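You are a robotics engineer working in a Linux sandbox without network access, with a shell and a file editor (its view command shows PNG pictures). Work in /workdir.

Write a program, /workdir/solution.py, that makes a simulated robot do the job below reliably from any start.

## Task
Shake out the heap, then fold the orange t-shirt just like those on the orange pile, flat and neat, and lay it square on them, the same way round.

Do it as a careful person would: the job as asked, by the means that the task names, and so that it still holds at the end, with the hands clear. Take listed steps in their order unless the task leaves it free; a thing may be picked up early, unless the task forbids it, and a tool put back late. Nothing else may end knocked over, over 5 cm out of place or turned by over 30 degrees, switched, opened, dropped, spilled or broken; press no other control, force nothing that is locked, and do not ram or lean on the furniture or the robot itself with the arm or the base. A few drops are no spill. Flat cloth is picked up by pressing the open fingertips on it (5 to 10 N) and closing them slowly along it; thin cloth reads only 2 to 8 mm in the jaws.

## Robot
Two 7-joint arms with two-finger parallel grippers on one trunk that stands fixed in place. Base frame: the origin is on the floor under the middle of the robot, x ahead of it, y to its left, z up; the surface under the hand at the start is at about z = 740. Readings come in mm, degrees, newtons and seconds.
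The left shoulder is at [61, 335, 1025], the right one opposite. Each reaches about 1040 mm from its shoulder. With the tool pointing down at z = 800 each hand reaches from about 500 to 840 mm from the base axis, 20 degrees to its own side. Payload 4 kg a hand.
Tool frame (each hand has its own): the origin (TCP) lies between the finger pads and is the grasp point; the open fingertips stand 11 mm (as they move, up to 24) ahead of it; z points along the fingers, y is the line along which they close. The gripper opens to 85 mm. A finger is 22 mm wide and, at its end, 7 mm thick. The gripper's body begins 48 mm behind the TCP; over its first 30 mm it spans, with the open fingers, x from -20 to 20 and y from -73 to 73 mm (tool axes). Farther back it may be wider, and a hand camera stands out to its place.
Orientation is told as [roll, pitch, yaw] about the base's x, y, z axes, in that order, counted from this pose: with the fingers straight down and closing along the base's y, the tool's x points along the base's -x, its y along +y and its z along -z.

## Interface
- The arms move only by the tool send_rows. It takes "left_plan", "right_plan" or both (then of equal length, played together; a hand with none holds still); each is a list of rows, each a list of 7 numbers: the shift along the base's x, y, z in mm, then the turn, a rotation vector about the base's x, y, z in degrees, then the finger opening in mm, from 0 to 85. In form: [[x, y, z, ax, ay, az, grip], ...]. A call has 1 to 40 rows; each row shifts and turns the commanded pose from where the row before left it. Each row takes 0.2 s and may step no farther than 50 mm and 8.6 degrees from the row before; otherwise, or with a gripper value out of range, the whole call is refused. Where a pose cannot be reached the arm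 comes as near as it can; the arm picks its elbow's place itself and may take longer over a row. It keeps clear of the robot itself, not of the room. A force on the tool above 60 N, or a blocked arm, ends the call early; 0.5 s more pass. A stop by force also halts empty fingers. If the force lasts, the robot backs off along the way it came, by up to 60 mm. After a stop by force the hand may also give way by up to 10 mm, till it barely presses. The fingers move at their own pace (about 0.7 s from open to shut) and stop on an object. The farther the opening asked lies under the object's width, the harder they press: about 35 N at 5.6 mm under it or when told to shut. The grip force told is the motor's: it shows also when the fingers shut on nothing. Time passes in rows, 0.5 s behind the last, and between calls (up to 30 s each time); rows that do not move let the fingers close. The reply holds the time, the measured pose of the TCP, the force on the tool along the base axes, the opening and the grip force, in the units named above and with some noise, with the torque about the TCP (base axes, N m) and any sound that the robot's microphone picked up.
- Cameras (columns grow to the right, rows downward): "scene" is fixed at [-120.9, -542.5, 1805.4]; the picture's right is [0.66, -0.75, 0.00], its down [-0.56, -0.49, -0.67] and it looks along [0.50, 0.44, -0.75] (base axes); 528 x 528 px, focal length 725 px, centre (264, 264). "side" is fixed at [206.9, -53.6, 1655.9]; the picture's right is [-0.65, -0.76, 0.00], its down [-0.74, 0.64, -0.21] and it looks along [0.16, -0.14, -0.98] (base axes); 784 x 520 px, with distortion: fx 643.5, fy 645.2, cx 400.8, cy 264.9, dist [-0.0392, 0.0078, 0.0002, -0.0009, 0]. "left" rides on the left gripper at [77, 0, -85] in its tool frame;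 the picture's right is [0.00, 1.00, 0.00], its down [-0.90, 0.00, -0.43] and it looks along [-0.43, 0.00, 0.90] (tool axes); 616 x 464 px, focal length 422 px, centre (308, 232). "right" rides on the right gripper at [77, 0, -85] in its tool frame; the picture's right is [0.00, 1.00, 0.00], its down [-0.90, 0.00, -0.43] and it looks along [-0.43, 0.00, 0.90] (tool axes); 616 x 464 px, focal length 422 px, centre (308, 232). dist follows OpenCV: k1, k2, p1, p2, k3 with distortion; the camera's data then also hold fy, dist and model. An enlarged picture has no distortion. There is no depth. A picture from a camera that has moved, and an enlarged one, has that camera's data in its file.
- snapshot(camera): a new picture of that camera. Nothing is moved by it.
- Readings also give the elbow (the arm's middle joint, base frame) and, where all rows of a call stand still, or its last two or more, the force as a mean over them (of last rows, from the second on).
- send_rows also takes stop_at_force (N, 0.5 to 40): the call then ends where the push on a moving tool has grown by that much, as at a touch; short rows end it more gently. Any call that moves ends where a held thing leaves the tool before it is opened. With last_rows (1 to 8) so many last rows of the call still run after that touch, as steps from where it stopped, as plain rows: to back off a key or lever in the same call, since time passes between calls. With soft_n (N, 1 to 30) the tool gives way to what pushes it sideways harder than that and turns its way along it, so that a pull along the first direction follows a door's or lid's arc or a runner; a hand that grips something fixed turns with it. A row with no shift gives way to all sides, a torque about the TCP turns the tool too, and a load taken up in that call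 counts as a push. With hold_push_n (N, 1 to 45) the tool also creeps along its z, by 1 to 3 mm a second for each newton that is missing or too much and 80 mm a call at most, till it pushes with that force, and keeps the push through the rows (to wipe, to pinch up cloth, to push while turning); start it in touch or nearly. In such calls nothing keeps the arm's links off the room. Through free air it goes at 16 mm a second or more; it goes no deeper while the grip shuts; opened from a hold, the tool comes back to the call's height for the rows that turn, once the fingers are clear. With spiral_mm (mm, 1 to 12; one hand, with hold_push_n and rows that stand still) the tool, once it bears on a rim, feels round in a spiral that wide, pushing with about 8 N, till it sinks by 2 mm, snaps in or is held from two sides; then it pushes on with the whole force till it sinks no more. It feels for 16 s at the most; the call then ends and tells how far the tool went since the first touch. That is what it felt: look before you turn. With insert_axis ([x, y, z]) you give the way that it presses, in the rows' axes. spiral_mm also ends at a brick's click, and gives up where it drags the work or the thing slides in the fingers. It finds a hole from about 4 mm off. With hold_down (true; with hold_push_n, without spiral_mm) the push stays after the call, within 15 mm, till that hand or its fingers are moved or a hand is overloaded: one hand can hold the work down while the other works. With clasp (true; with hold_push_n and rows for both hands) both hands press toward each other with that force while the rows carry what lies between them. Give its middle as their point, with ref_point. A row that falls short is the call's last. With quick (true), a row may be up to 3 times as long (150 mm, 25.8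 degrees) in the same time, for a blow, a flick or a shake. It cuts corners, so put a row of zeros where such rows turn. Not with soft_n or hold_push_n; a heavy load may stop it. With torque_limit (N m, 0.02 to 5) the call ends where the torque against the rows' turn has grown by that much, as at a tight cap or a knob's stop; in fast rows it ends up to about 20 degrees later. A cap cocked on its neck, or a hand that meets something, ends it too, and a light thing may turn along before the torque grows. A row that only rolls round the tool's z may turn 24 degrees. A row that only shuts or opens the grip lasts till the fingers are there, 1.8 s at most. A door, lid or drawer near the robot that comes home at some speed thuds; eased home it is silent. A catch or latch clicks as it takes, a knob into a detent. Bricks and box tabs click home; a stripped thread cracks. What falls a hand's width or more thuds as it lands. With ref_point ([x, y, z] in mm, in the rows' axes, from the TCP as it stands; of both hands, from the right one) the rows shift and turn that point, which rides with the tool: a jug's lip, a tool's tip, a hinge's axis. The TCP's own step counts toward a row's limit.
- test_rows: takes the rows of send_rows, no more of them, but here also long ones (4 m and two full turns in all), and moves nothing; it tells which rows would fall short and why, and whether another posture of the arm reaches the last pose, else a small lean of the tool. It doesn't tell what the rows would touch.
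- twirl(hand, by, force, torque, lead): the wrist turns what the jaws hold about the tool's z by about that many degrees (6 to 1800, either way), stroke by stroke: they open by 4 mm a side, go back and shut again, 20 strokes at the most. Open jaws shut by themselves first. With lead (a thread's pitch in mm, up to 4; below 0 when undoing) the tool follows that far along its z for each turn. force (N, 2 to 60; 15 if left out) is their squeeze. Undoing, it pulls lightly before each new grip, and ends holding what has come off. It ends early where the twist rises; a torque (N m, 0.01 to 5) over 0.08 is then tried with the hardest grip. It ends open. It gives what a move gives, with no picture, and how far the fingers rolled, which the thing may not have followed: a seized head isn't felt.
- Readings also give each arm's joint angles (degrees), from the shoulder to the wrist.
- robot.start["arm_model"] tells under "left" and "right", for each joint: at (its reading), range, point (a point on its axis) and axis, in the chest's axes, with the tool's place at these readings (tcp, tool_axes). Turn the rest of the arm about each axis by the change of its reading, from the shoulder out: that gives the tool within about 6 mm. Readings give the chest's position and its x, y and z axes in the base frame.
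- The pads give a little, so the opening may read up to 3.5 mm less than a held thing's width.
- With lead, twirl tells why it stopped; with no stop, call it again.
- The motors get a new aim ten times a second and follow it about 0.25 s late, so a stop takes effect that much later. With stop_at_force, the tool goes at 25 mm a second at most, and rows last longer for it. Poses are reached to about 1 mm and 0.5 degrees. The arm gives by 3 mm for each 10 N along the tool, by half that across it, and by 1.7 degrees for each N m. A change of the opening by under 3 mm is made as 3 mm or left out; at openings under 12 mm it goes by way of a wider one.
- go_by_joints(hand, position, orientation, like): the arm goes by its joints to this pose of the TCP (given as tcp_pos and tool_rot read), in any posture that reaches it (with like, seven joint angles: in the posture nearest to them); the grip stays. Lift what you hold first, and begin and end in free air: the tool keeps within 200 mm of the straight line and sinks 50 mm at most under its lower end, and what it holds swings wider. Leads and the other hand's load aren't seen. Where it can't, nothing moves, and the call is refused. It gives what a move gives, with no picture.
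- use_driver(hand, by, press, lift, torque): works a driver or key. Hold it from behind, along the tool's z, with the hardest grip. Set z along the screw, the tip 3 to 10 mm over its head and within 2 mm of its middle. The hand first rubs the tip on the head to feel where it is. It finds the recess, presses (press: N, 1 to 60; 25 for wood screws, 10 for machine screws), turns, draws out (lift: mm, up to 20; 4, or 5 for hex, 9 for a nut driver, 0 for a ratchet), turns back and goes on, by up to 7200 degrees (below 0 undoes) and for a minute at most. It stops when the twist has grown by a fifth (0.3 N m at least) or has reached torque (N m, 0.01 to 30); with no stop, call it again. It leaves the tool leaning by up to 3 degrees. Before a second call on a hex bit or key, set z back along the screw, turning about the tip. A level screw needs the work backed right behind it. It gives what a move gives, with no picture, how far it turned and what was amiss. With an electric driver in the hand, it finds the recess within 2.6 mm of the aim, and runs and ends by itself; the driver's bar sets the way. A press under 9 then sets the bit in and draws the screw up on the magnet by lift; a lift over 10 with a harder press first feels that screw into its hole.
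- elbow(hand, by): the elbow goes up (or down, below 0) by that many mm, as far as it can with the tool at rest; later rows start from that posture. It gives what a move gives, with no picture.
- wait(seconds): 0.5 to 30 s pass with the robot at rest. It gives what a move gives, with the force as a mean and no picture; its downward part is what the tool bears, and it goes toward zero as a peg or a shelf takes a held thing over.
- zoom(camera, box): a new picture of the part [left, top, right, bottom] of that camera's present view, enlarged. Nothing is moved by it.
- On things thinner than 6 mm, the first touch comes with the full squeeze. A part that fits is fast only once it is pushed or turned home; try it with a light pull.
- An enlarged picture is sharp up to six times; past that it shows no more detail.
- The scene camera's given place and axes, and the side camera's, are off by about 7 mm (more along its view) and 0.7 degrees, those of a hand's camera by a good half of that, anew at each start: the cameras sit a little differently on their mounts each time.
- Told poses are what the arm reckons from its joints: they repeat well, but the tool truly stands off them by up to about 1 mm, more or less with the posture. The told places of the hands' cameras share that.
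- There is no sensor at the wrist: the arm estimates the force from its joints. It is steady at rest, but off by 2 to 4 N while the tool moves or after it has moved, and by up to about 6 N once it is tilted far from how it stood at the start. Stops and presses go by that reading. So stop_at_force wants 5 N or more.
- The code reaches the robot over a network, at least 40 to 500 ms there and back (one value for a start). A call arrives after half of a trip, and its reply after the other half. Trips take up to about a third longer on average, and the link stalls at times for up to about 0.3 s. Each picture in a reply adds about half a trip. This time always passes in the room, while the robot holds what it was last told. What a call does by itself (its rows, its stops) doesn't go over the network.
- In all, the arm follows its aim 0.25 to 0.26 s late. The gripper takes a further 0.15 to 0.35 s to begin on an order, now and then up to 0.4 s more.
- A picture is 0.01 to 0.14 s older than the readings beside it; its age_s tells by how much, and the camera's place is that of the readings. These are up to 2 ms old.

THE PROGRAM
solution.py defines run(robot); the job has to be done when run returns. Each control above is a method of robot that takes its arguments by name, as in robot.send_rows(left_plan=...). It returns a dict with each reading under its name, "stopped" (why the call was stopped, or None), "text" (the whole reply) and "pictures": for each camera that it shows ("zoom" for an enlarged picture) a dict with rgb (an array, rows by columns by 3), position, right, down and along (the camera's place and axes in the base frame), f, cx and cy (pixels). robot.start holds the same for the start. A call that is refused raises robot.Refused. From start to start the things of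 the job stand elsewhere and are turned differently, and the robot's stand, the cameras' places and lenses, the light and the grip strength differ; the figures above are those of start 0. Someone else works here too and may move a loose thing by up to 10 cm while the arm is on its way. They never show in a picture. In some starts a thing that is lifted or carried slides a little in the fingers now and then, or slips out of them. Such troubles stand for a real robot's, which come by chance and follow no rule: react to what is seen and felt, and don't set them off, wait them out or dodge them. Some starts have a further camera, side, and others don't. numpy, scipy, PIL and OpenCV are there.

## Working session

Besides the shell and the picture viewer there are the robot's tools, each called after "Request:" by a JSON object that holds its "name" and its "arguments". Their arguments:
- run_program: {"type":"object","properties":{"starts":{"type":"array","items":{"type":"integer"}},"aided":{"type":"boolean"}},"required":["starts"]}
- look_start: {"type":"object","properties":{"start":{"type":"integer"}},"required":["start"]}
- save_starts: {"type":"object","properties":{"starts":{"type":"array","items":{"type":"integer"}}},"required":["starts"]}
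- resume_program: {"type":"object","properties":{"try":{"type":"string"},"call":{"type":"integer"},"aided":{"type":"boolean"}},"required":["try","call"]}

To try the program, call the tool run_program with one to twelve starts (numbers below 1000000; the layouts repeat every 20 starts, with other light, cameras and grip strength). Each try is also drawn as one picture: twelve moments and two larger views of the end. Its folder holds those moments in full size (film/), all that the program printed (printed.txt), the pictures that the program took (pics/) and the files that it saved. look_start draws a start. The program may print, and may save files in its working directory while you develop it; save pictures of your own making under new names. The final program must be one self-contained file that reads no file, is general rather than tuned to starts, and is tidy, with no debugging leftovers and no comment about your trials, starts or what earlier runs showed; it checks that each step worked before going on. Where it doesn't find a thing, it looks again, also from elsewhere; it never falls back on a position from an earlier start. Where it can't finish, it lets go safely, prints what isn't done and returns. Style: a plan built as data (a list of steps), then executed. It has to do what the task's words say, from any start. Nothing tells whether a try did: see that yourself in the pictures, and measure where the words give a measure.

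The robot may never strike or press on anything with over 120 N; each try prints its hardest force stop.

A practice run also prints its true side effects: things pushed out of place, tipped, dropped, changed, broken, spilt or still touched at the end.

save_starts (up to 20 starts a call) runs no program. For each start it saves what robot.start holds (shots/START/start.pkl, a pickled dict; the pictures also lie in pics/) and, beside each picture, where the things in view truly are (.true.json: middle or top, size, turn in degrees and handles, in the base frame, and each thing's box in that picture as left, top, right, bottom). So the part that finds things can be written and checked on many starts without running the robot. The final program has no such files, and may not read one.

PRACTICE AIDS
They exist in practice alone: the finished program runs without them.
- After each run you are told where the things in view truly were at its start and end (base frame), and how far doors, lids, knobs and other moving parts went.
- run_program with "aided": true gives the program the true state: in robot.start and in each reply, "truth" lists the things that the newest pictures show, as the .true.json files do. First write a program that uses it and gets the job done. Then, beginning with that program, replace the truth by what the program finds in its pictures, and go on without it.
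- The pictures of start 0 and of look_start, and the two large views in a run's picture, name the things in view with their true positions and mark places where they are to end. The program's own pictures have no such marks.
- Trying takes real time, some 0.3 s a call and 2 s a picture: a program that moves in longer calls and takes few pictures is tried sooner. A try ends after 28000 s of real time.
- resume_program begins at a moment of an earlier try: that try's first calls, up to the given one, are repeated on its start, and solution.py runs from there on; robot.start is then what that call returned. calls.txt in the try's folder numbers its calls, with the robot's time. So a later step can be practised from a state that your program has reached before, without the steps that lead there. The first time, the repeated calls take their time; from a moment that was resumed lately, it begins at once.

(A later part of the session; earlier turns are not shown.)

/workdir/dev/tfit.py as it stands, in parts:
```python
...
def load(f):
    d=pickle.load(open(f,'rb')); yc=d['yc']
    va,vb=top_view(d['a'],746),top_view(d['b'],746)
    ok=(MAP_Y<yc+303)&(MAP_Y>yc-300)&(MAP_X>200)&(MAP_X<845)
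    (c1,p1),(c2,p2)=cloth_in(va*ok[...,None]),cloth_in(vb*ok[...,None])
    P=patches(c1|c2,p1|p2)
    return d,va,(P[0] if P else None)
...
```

View /workdir/dev/o.jpg

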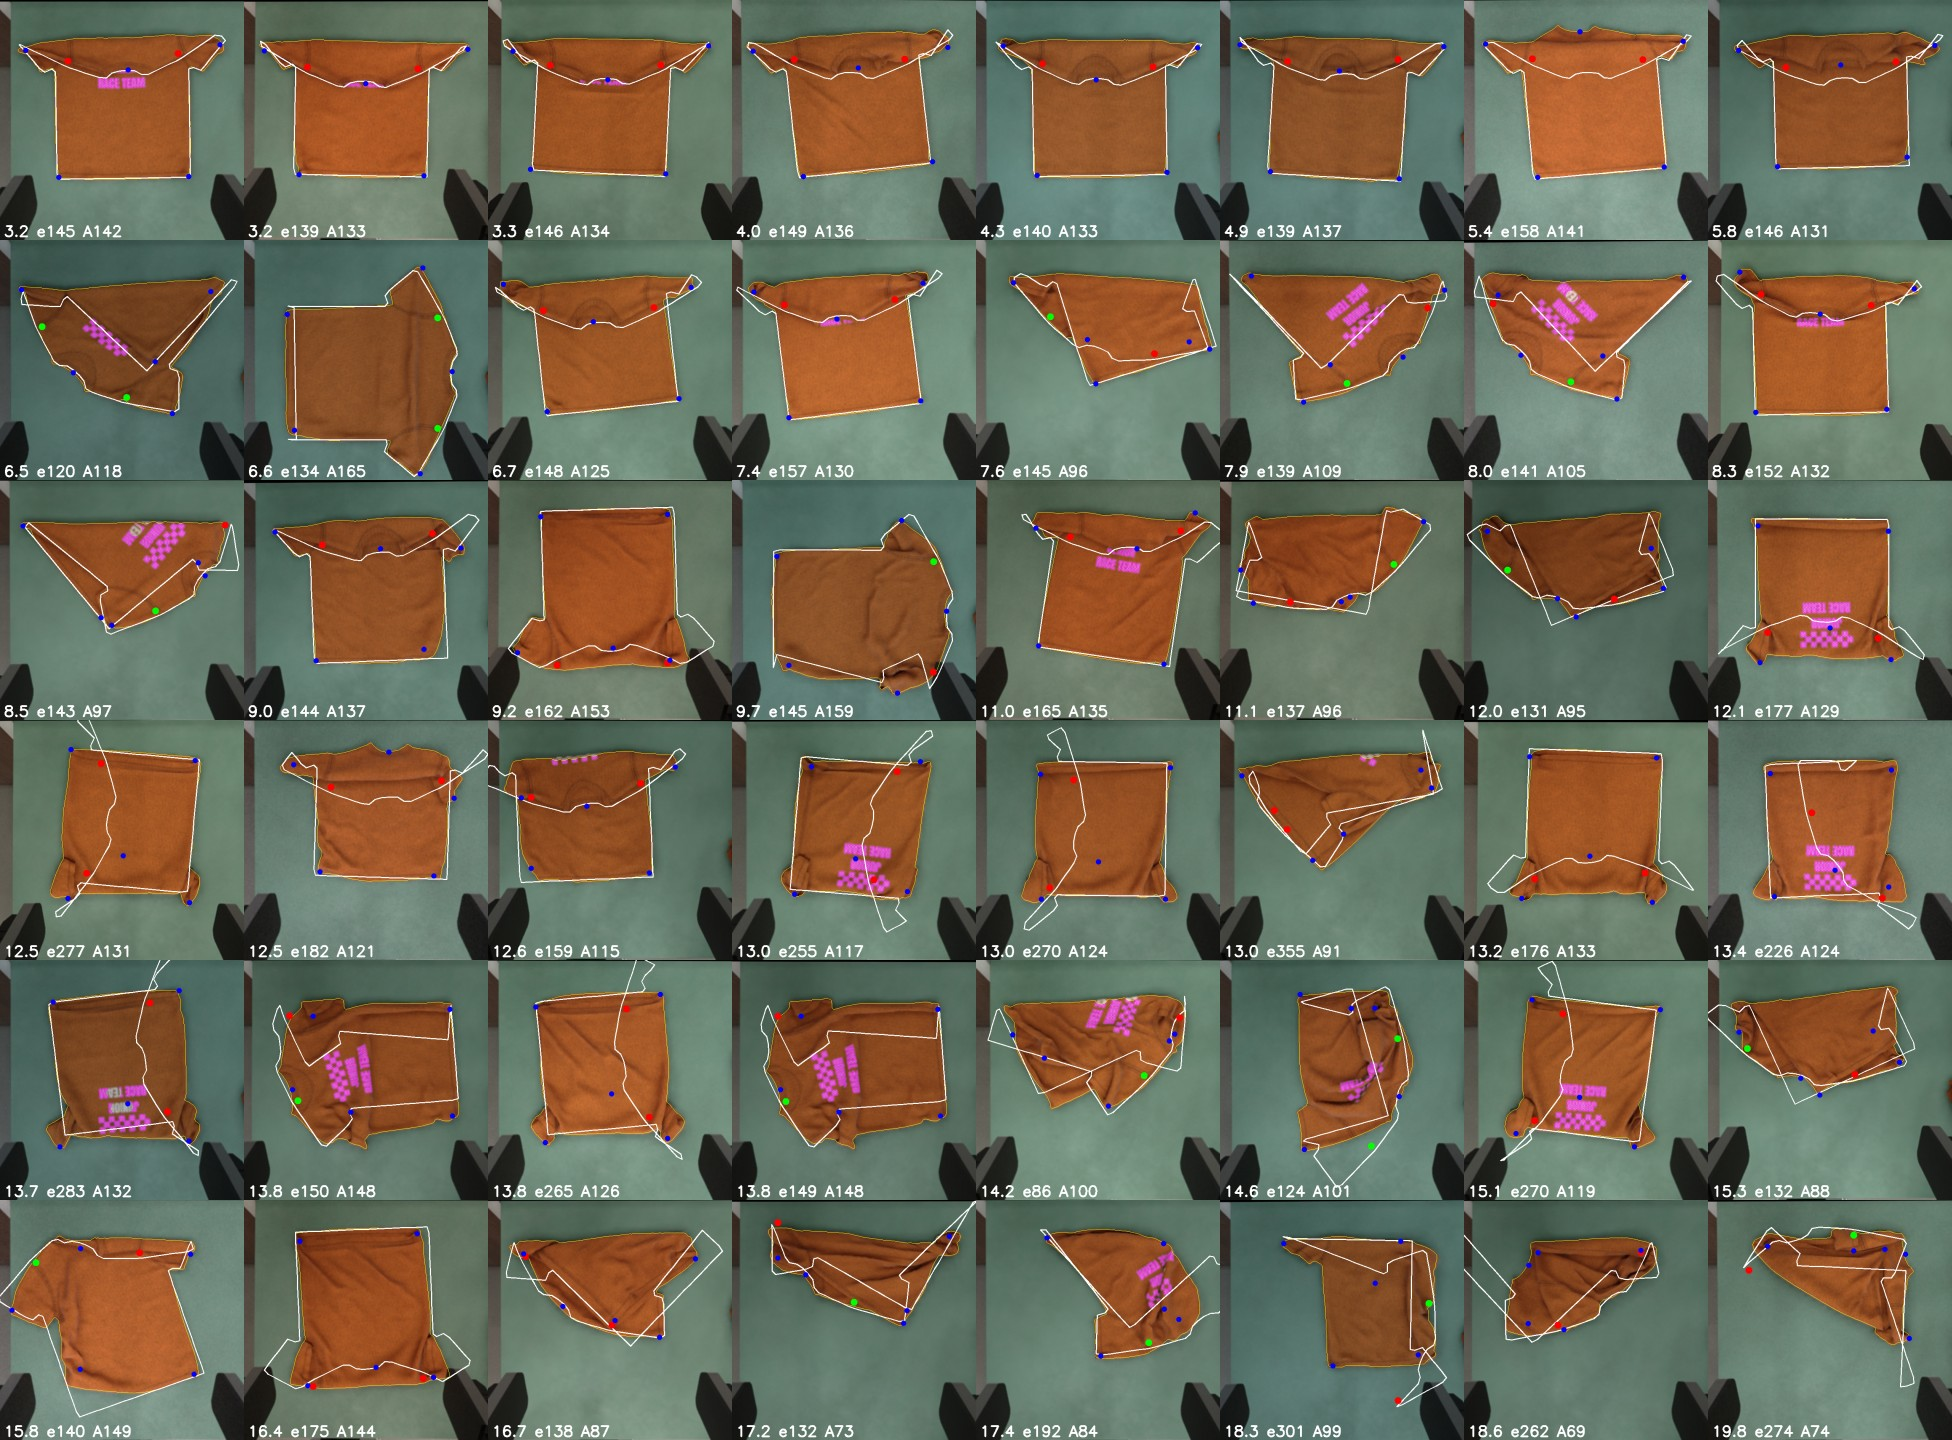

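```bash
cd /workdir; grep -h -E " (home|joints) " runs/004_start{2,9}/log.txt runs/01[23]_start1/log.txt runs/005_start1/log.txt| sed -E 's/ F\[[^]]*\] w[0-9.]+//g' | cut -c1-230 | sed -n '1,200p' | awk 'NR%2==1' | head -24; python3 - <<'E'
import pickle
st=pickle.load(open('/workdir/shots/0/start.pkl','rb'))
for h in('left','right'): print([(j['range']) for j in st['arm_model'][h]['joints']] if 'joints' in st['arm_model'][h] else st['arm_model'][h])
E
cat runs/005_start1/log.txt | cut -c1-330 | head -12
```

```text
#1 home t=3.1 real=1  | l [396.9, 302.5, 1000.6] [ 0  0 94] j[ 22   7  20 108  -3  65  85] | r [418.2, -437.6, 1015.8] [  0   0 -84] j[  29   67  127  102  -56  118 -175] ['right hand out of reach, approached as far as the arm can
#14 home t=31.0 real=16  | l [401.5, 349.7, 1000.8] [  0   0 110] j[ 12   7  17 108  -2  65  76] 
#34 home t=75.1 real=176  | l [400.2, 350.8, 999.8] [  0   0 110] j[ 11   8  17 108  -3  65  77] 
#48 joints t=134.1 real=466  | l [399.5, 349.7, 999.8] [  0   0 110] j[-18   8 -16 107   2  65  72] 
#61 home t=148.1 real=475  | l [399.6, 350.7, 999.9] [  0   0 110] j[ -2   8   2 107   0  65  74] 
#85 home t=200.7 real=677  | l [400.0, 350.4, 1000.0] [  0   0 110] j[ 13   7  18 108  -3  65  77] 
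#109 home t=253.1 real=893  | l [400.1, 350.4, 999.7] [  0   0 110] j[ 18   7  25 108  -3  65  77] 
#133 home t=301.0 real=1037  | l [400.1, 350.7, 999.6] [  0   0 110] j[ 10   7  16 108  -2  65  76] 
#157 home t=345.2 real=1123  | l [400.0, 350.4, 999.5] [  0   0 110] j[ 13   8  19 108  -3  65  77] 
#2 joints t=18.1 real=5  | r [405.6, -450.6, 1013.5] [  0   0 -88] j[-44  12 -30 101   6  68 104] 
#22 home t=65.8 real=124  | l [400.2, 350.2, 1000.8] [  0   0 110] j[  8   7  14 108  -2  65  76] 
#46 home t=121.9 real=318  | l [400.1, 349.8, 1000.0] [  0   0 110] j[  7   7  12 108  -2  65  76] | r [400.0, -449.7, 1000.0] [   0    0 -110] j[-37  11 -21 104   4  66  85] 
#59 home t=139.0 real=328  | l [399.8, 349.5, 1000.0] [  0   0 110] j[ 16   8  22 108  -3  65  77] 
#83 home t=187.7 real=503  | l [400.3, 349.8, 999.1] [  0   0 110] j[ 18   8  24 108  -3  65  77] 
#107 home t=235.3 real=620  | l [399.3, 350.2, 1000.2] [  0   0 110] j[ 12   7  17 108  -2  65  76] 
#131 home t=286.1 real=812  | l [399.8, 350.6, 1000.0] [  0   0 110] j[ 13   8  19 108  -3  66  77] 
#155 home t=337.8 real=948  | l [400.2, 350.5, 1000.1] [  0   0 110] j[ 17   8  24 108  -3  65  78] 
#12 home t=433.6 real=126  | l [400.9, 400.7, 999.6] [  0   0 110] j[-18   9  -7 106   1  65  80] | r [400.3, -399.8, 1000.7] [   0    0 -110] j[-19   9  -8 106   2  66  80] 
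#23 home t=209.9 real=98  | l [400.4, 400.7, 999.9] [  0   0 110] j[-43  12 -37 105   8  66  74] 
{'at': [8.81, 34.56, -30.93, 69.92, 17.21, 79.98, 141.61], 'range': [[-175.0, 175.0], [-126.0, 126.0], [-175.0, 175.0], [2.0, 145.0], [-175.0, 175.0], [-117.0, 117.0], [-175.0, 175.0]], 'point': [[60.0, 330.0, -128.4], [60.8, 335.3, 0.0], [179.7, 323.3, 173.3], [294.1, 300.0, 348.4], [452.0, 168.2, 313.9], [533.9, 103.6, 295.5], [533.7, 103.5, 128.0]], 'axis': [[0.0, 0.0, -1.0], [0.1532, 0.9882, 0.0], [0.5605, -0.0869, 0.8236], [0.5497, 0.7828, -0.2915], [0.7742, -0.6085, -0.1742], [0.6179, 0.7862, -0.0002], [-0.0003, 0.0, -1.0]], 'slides': [False, False, False, False, False, False, False], 'tcp': [533.7, 103.5, -14.0], 'tool_axes': [[-1.0, -0.0039, 0.0003], [-0.0039, 1.0, 0.0], [-0.0003, 0.0, -1.0]]}
{'at': [-48.05, 38.2, -89.42, 92.66, 38.23, 87.55, 136.86], 'range': [[-175.0, 175.0], [-126.0, 126.0], [-175.0, 175.0], [2.0, 145.0], [-175.0, 175.0], [-117.0, 117.0], [-175.0, 175.0]], 'point': [[60.0, -330.0, -128.4], [56.0, -333.6, 0.0], [138.2, -434.6, 165.3], [221.9, -527.6, 334.6], [370.6, -381.5, 329.6], [447.7, -309.0, 325.1], [447.5, -308.8, 157.6]], 'axis': [[0.0, 0.0, 1.0], [0.7437, 0.6685, 0.0], [-0.4134, 0.46, -0.7858], [-0.5178, 0.5912, 0.6184], [-0.729, -0.6832, 0.0427], [-0.6838, 0.7297, 0.0002], [0.0001, -0.0002, 1.0]], 'slides': [False, False, False, False, False, False, False], 'tcp': [447.5, -308.8, 15.6], 'tool_axes': [[-1.0, 0.0, 0.0001], [0.0, 1.0, 0.0002], [-0.0001, 0.0002, -1.0]]}
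#1 above t=164.2 real=2  | l [607.7, 209.2, 786.1] [ 0  0 49] F[-0.6, -0.6, 1.7] w30.0 j[ -7  56 -38  80  38  57  92] | r [424.2, -2.3, 785.3] [   0    0 -131] F[-1.7, -1.6, -0.9] w30.0 j[ 29  45 -21  96  22  42 -12] 
#2 touch t=166.0 real=5 stopped in row 6 (left hand): the force on the tool changed by as much | l [608.1, 208.7, 766.5] [ 0  0 49] F[-0.3, -1.2, 1.6] w30.0 j[ -7  58 -37  80  39  55  92] | r [424.6, -2.2, 766.1] [   0    0 -131] F[-0.6, -1.6, 1.0] w30.0 j[ 30  47 -20  97  23  40 -12] 
#3 pinch t=172.5 real=28  | l [609.3, 208.0, 766.7] [ 0  0 49] F[1.2, -2.9, 6.7] w3.6 j[ -7  58 -37  80  38  55  92] | r [426.0, -1.5, 766.2] [   0    0 -131] F[-0.1, -2.1, 7.0] w3.6 j[ 29  47 -20  97  22  40 -12] 
#4 carry t=177.3 real=43  | l [619.8, 105.3, 1264.7] [-11 -26   3] F[-2.3, 1.3, -0.1] w3.6 j[  0  32 -59  40  39  91 142] | r [344.0, 94.9, 1266.8] [-12   7 180] F[0.5, -2.0, -0.6] w3.6 j[ 48  24 -18  37   9 106 -60] 
#5 shake t=182.7 real=57  | l [620.3, 105.0, 1264.8] [-11 -26   3] F[-2.2, -0.8, 0.1] w3.6 j[  0  32 -60  40  40  92 142] | r [344.1, 94.6, 1266.8] [-12   8 180] F[1.3, -1.8, -0.7] w3.6 j[ 47  24 -20  38  10 106 -60] 
{'name': 'orange t-shirt', 'centre': [482.0, 98.0, 1070.0], 'corners': [[256.0, 134.0, 1156.0], [322.0, 62.0, 952.0], [687.0, 102.0, 1110.0], [651.0, 157.0, 1168.0]], 'top_z': 1258.0, 'own_corners': [[340.0, 57.0, 829.0], [632.0, 68.0, 820.0], [645.0, 161.0, 1170.0], [256.0, 131.0, 1167.0]], 'lies_open': 0.14, 'neck': [483.0, 13
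#8 lay t=189.6 real=78  | l [627.1, -196.7, 772.0] [ -9 -10   0] F[-2.6, -0.5, 0.4] w3.6 j[ 34  77 -42  31  45  67 124] | r [348.1, -199.9, 773.3] [  0   0 180] F[0.5, -0.4, 0.3] w3.6 j[ 15  33 -12 130  20  19 -45] 
#9 open t=191.6 real=83  | l [627.0, -197.2, 771.5] [ -9 -10   1] F[-1.4, -0.3, 1.2] w24.8 j[ 34  77 -42  31  45  67 124] | r [348.2, -199.8, 772.2] [  0   0 180] F[-0.5, -0.7, 0.0] w24.4 j[ 15  33 -12 130  20  19 -45] 
#10 rise t=193.8 real=87  | l [627.3, -156.8, 921.5] [ -9 -10   1] F[-0.5, 0.4, 0.9] w24.8 j[ 31  65 -46  31  43  80 127] | r [348.2, -239.6, 922.5] [  0   0 180] F[-0.9, -0.6, -1.5] w24.8 j[ -3  10 -23 122   5  49 -24] 
#11 home t=198.1 real=90  | l [400.9, 399.4, 999.4] [  0   0 110] F[-1.5, 0.5, -0.6] w85.3 j[-39  11 -32 105   6  66  75] | r [399.6, -400.9, 999.6] [   0    0 -110] F[-1.1, 1.2, -0.2] w85.3 j[-30   9 -21 106   4  65  78] 
#12 look t=201.6 real=91  | l [454.0, 0.2, 1270.2] [   0   25 -180] F[-2.6, 0.5, 0.5] w85.3 j[ 46  19 -10  47  24  98 -48] 
#20 shut t=205.7 real=96  | l [453.7, 1.2, 1270.6] [  0  25 180] F[-2.1, 0.1, 1.0] w0.0 j[ 46  19 -10  47  24  98 -48] 
```

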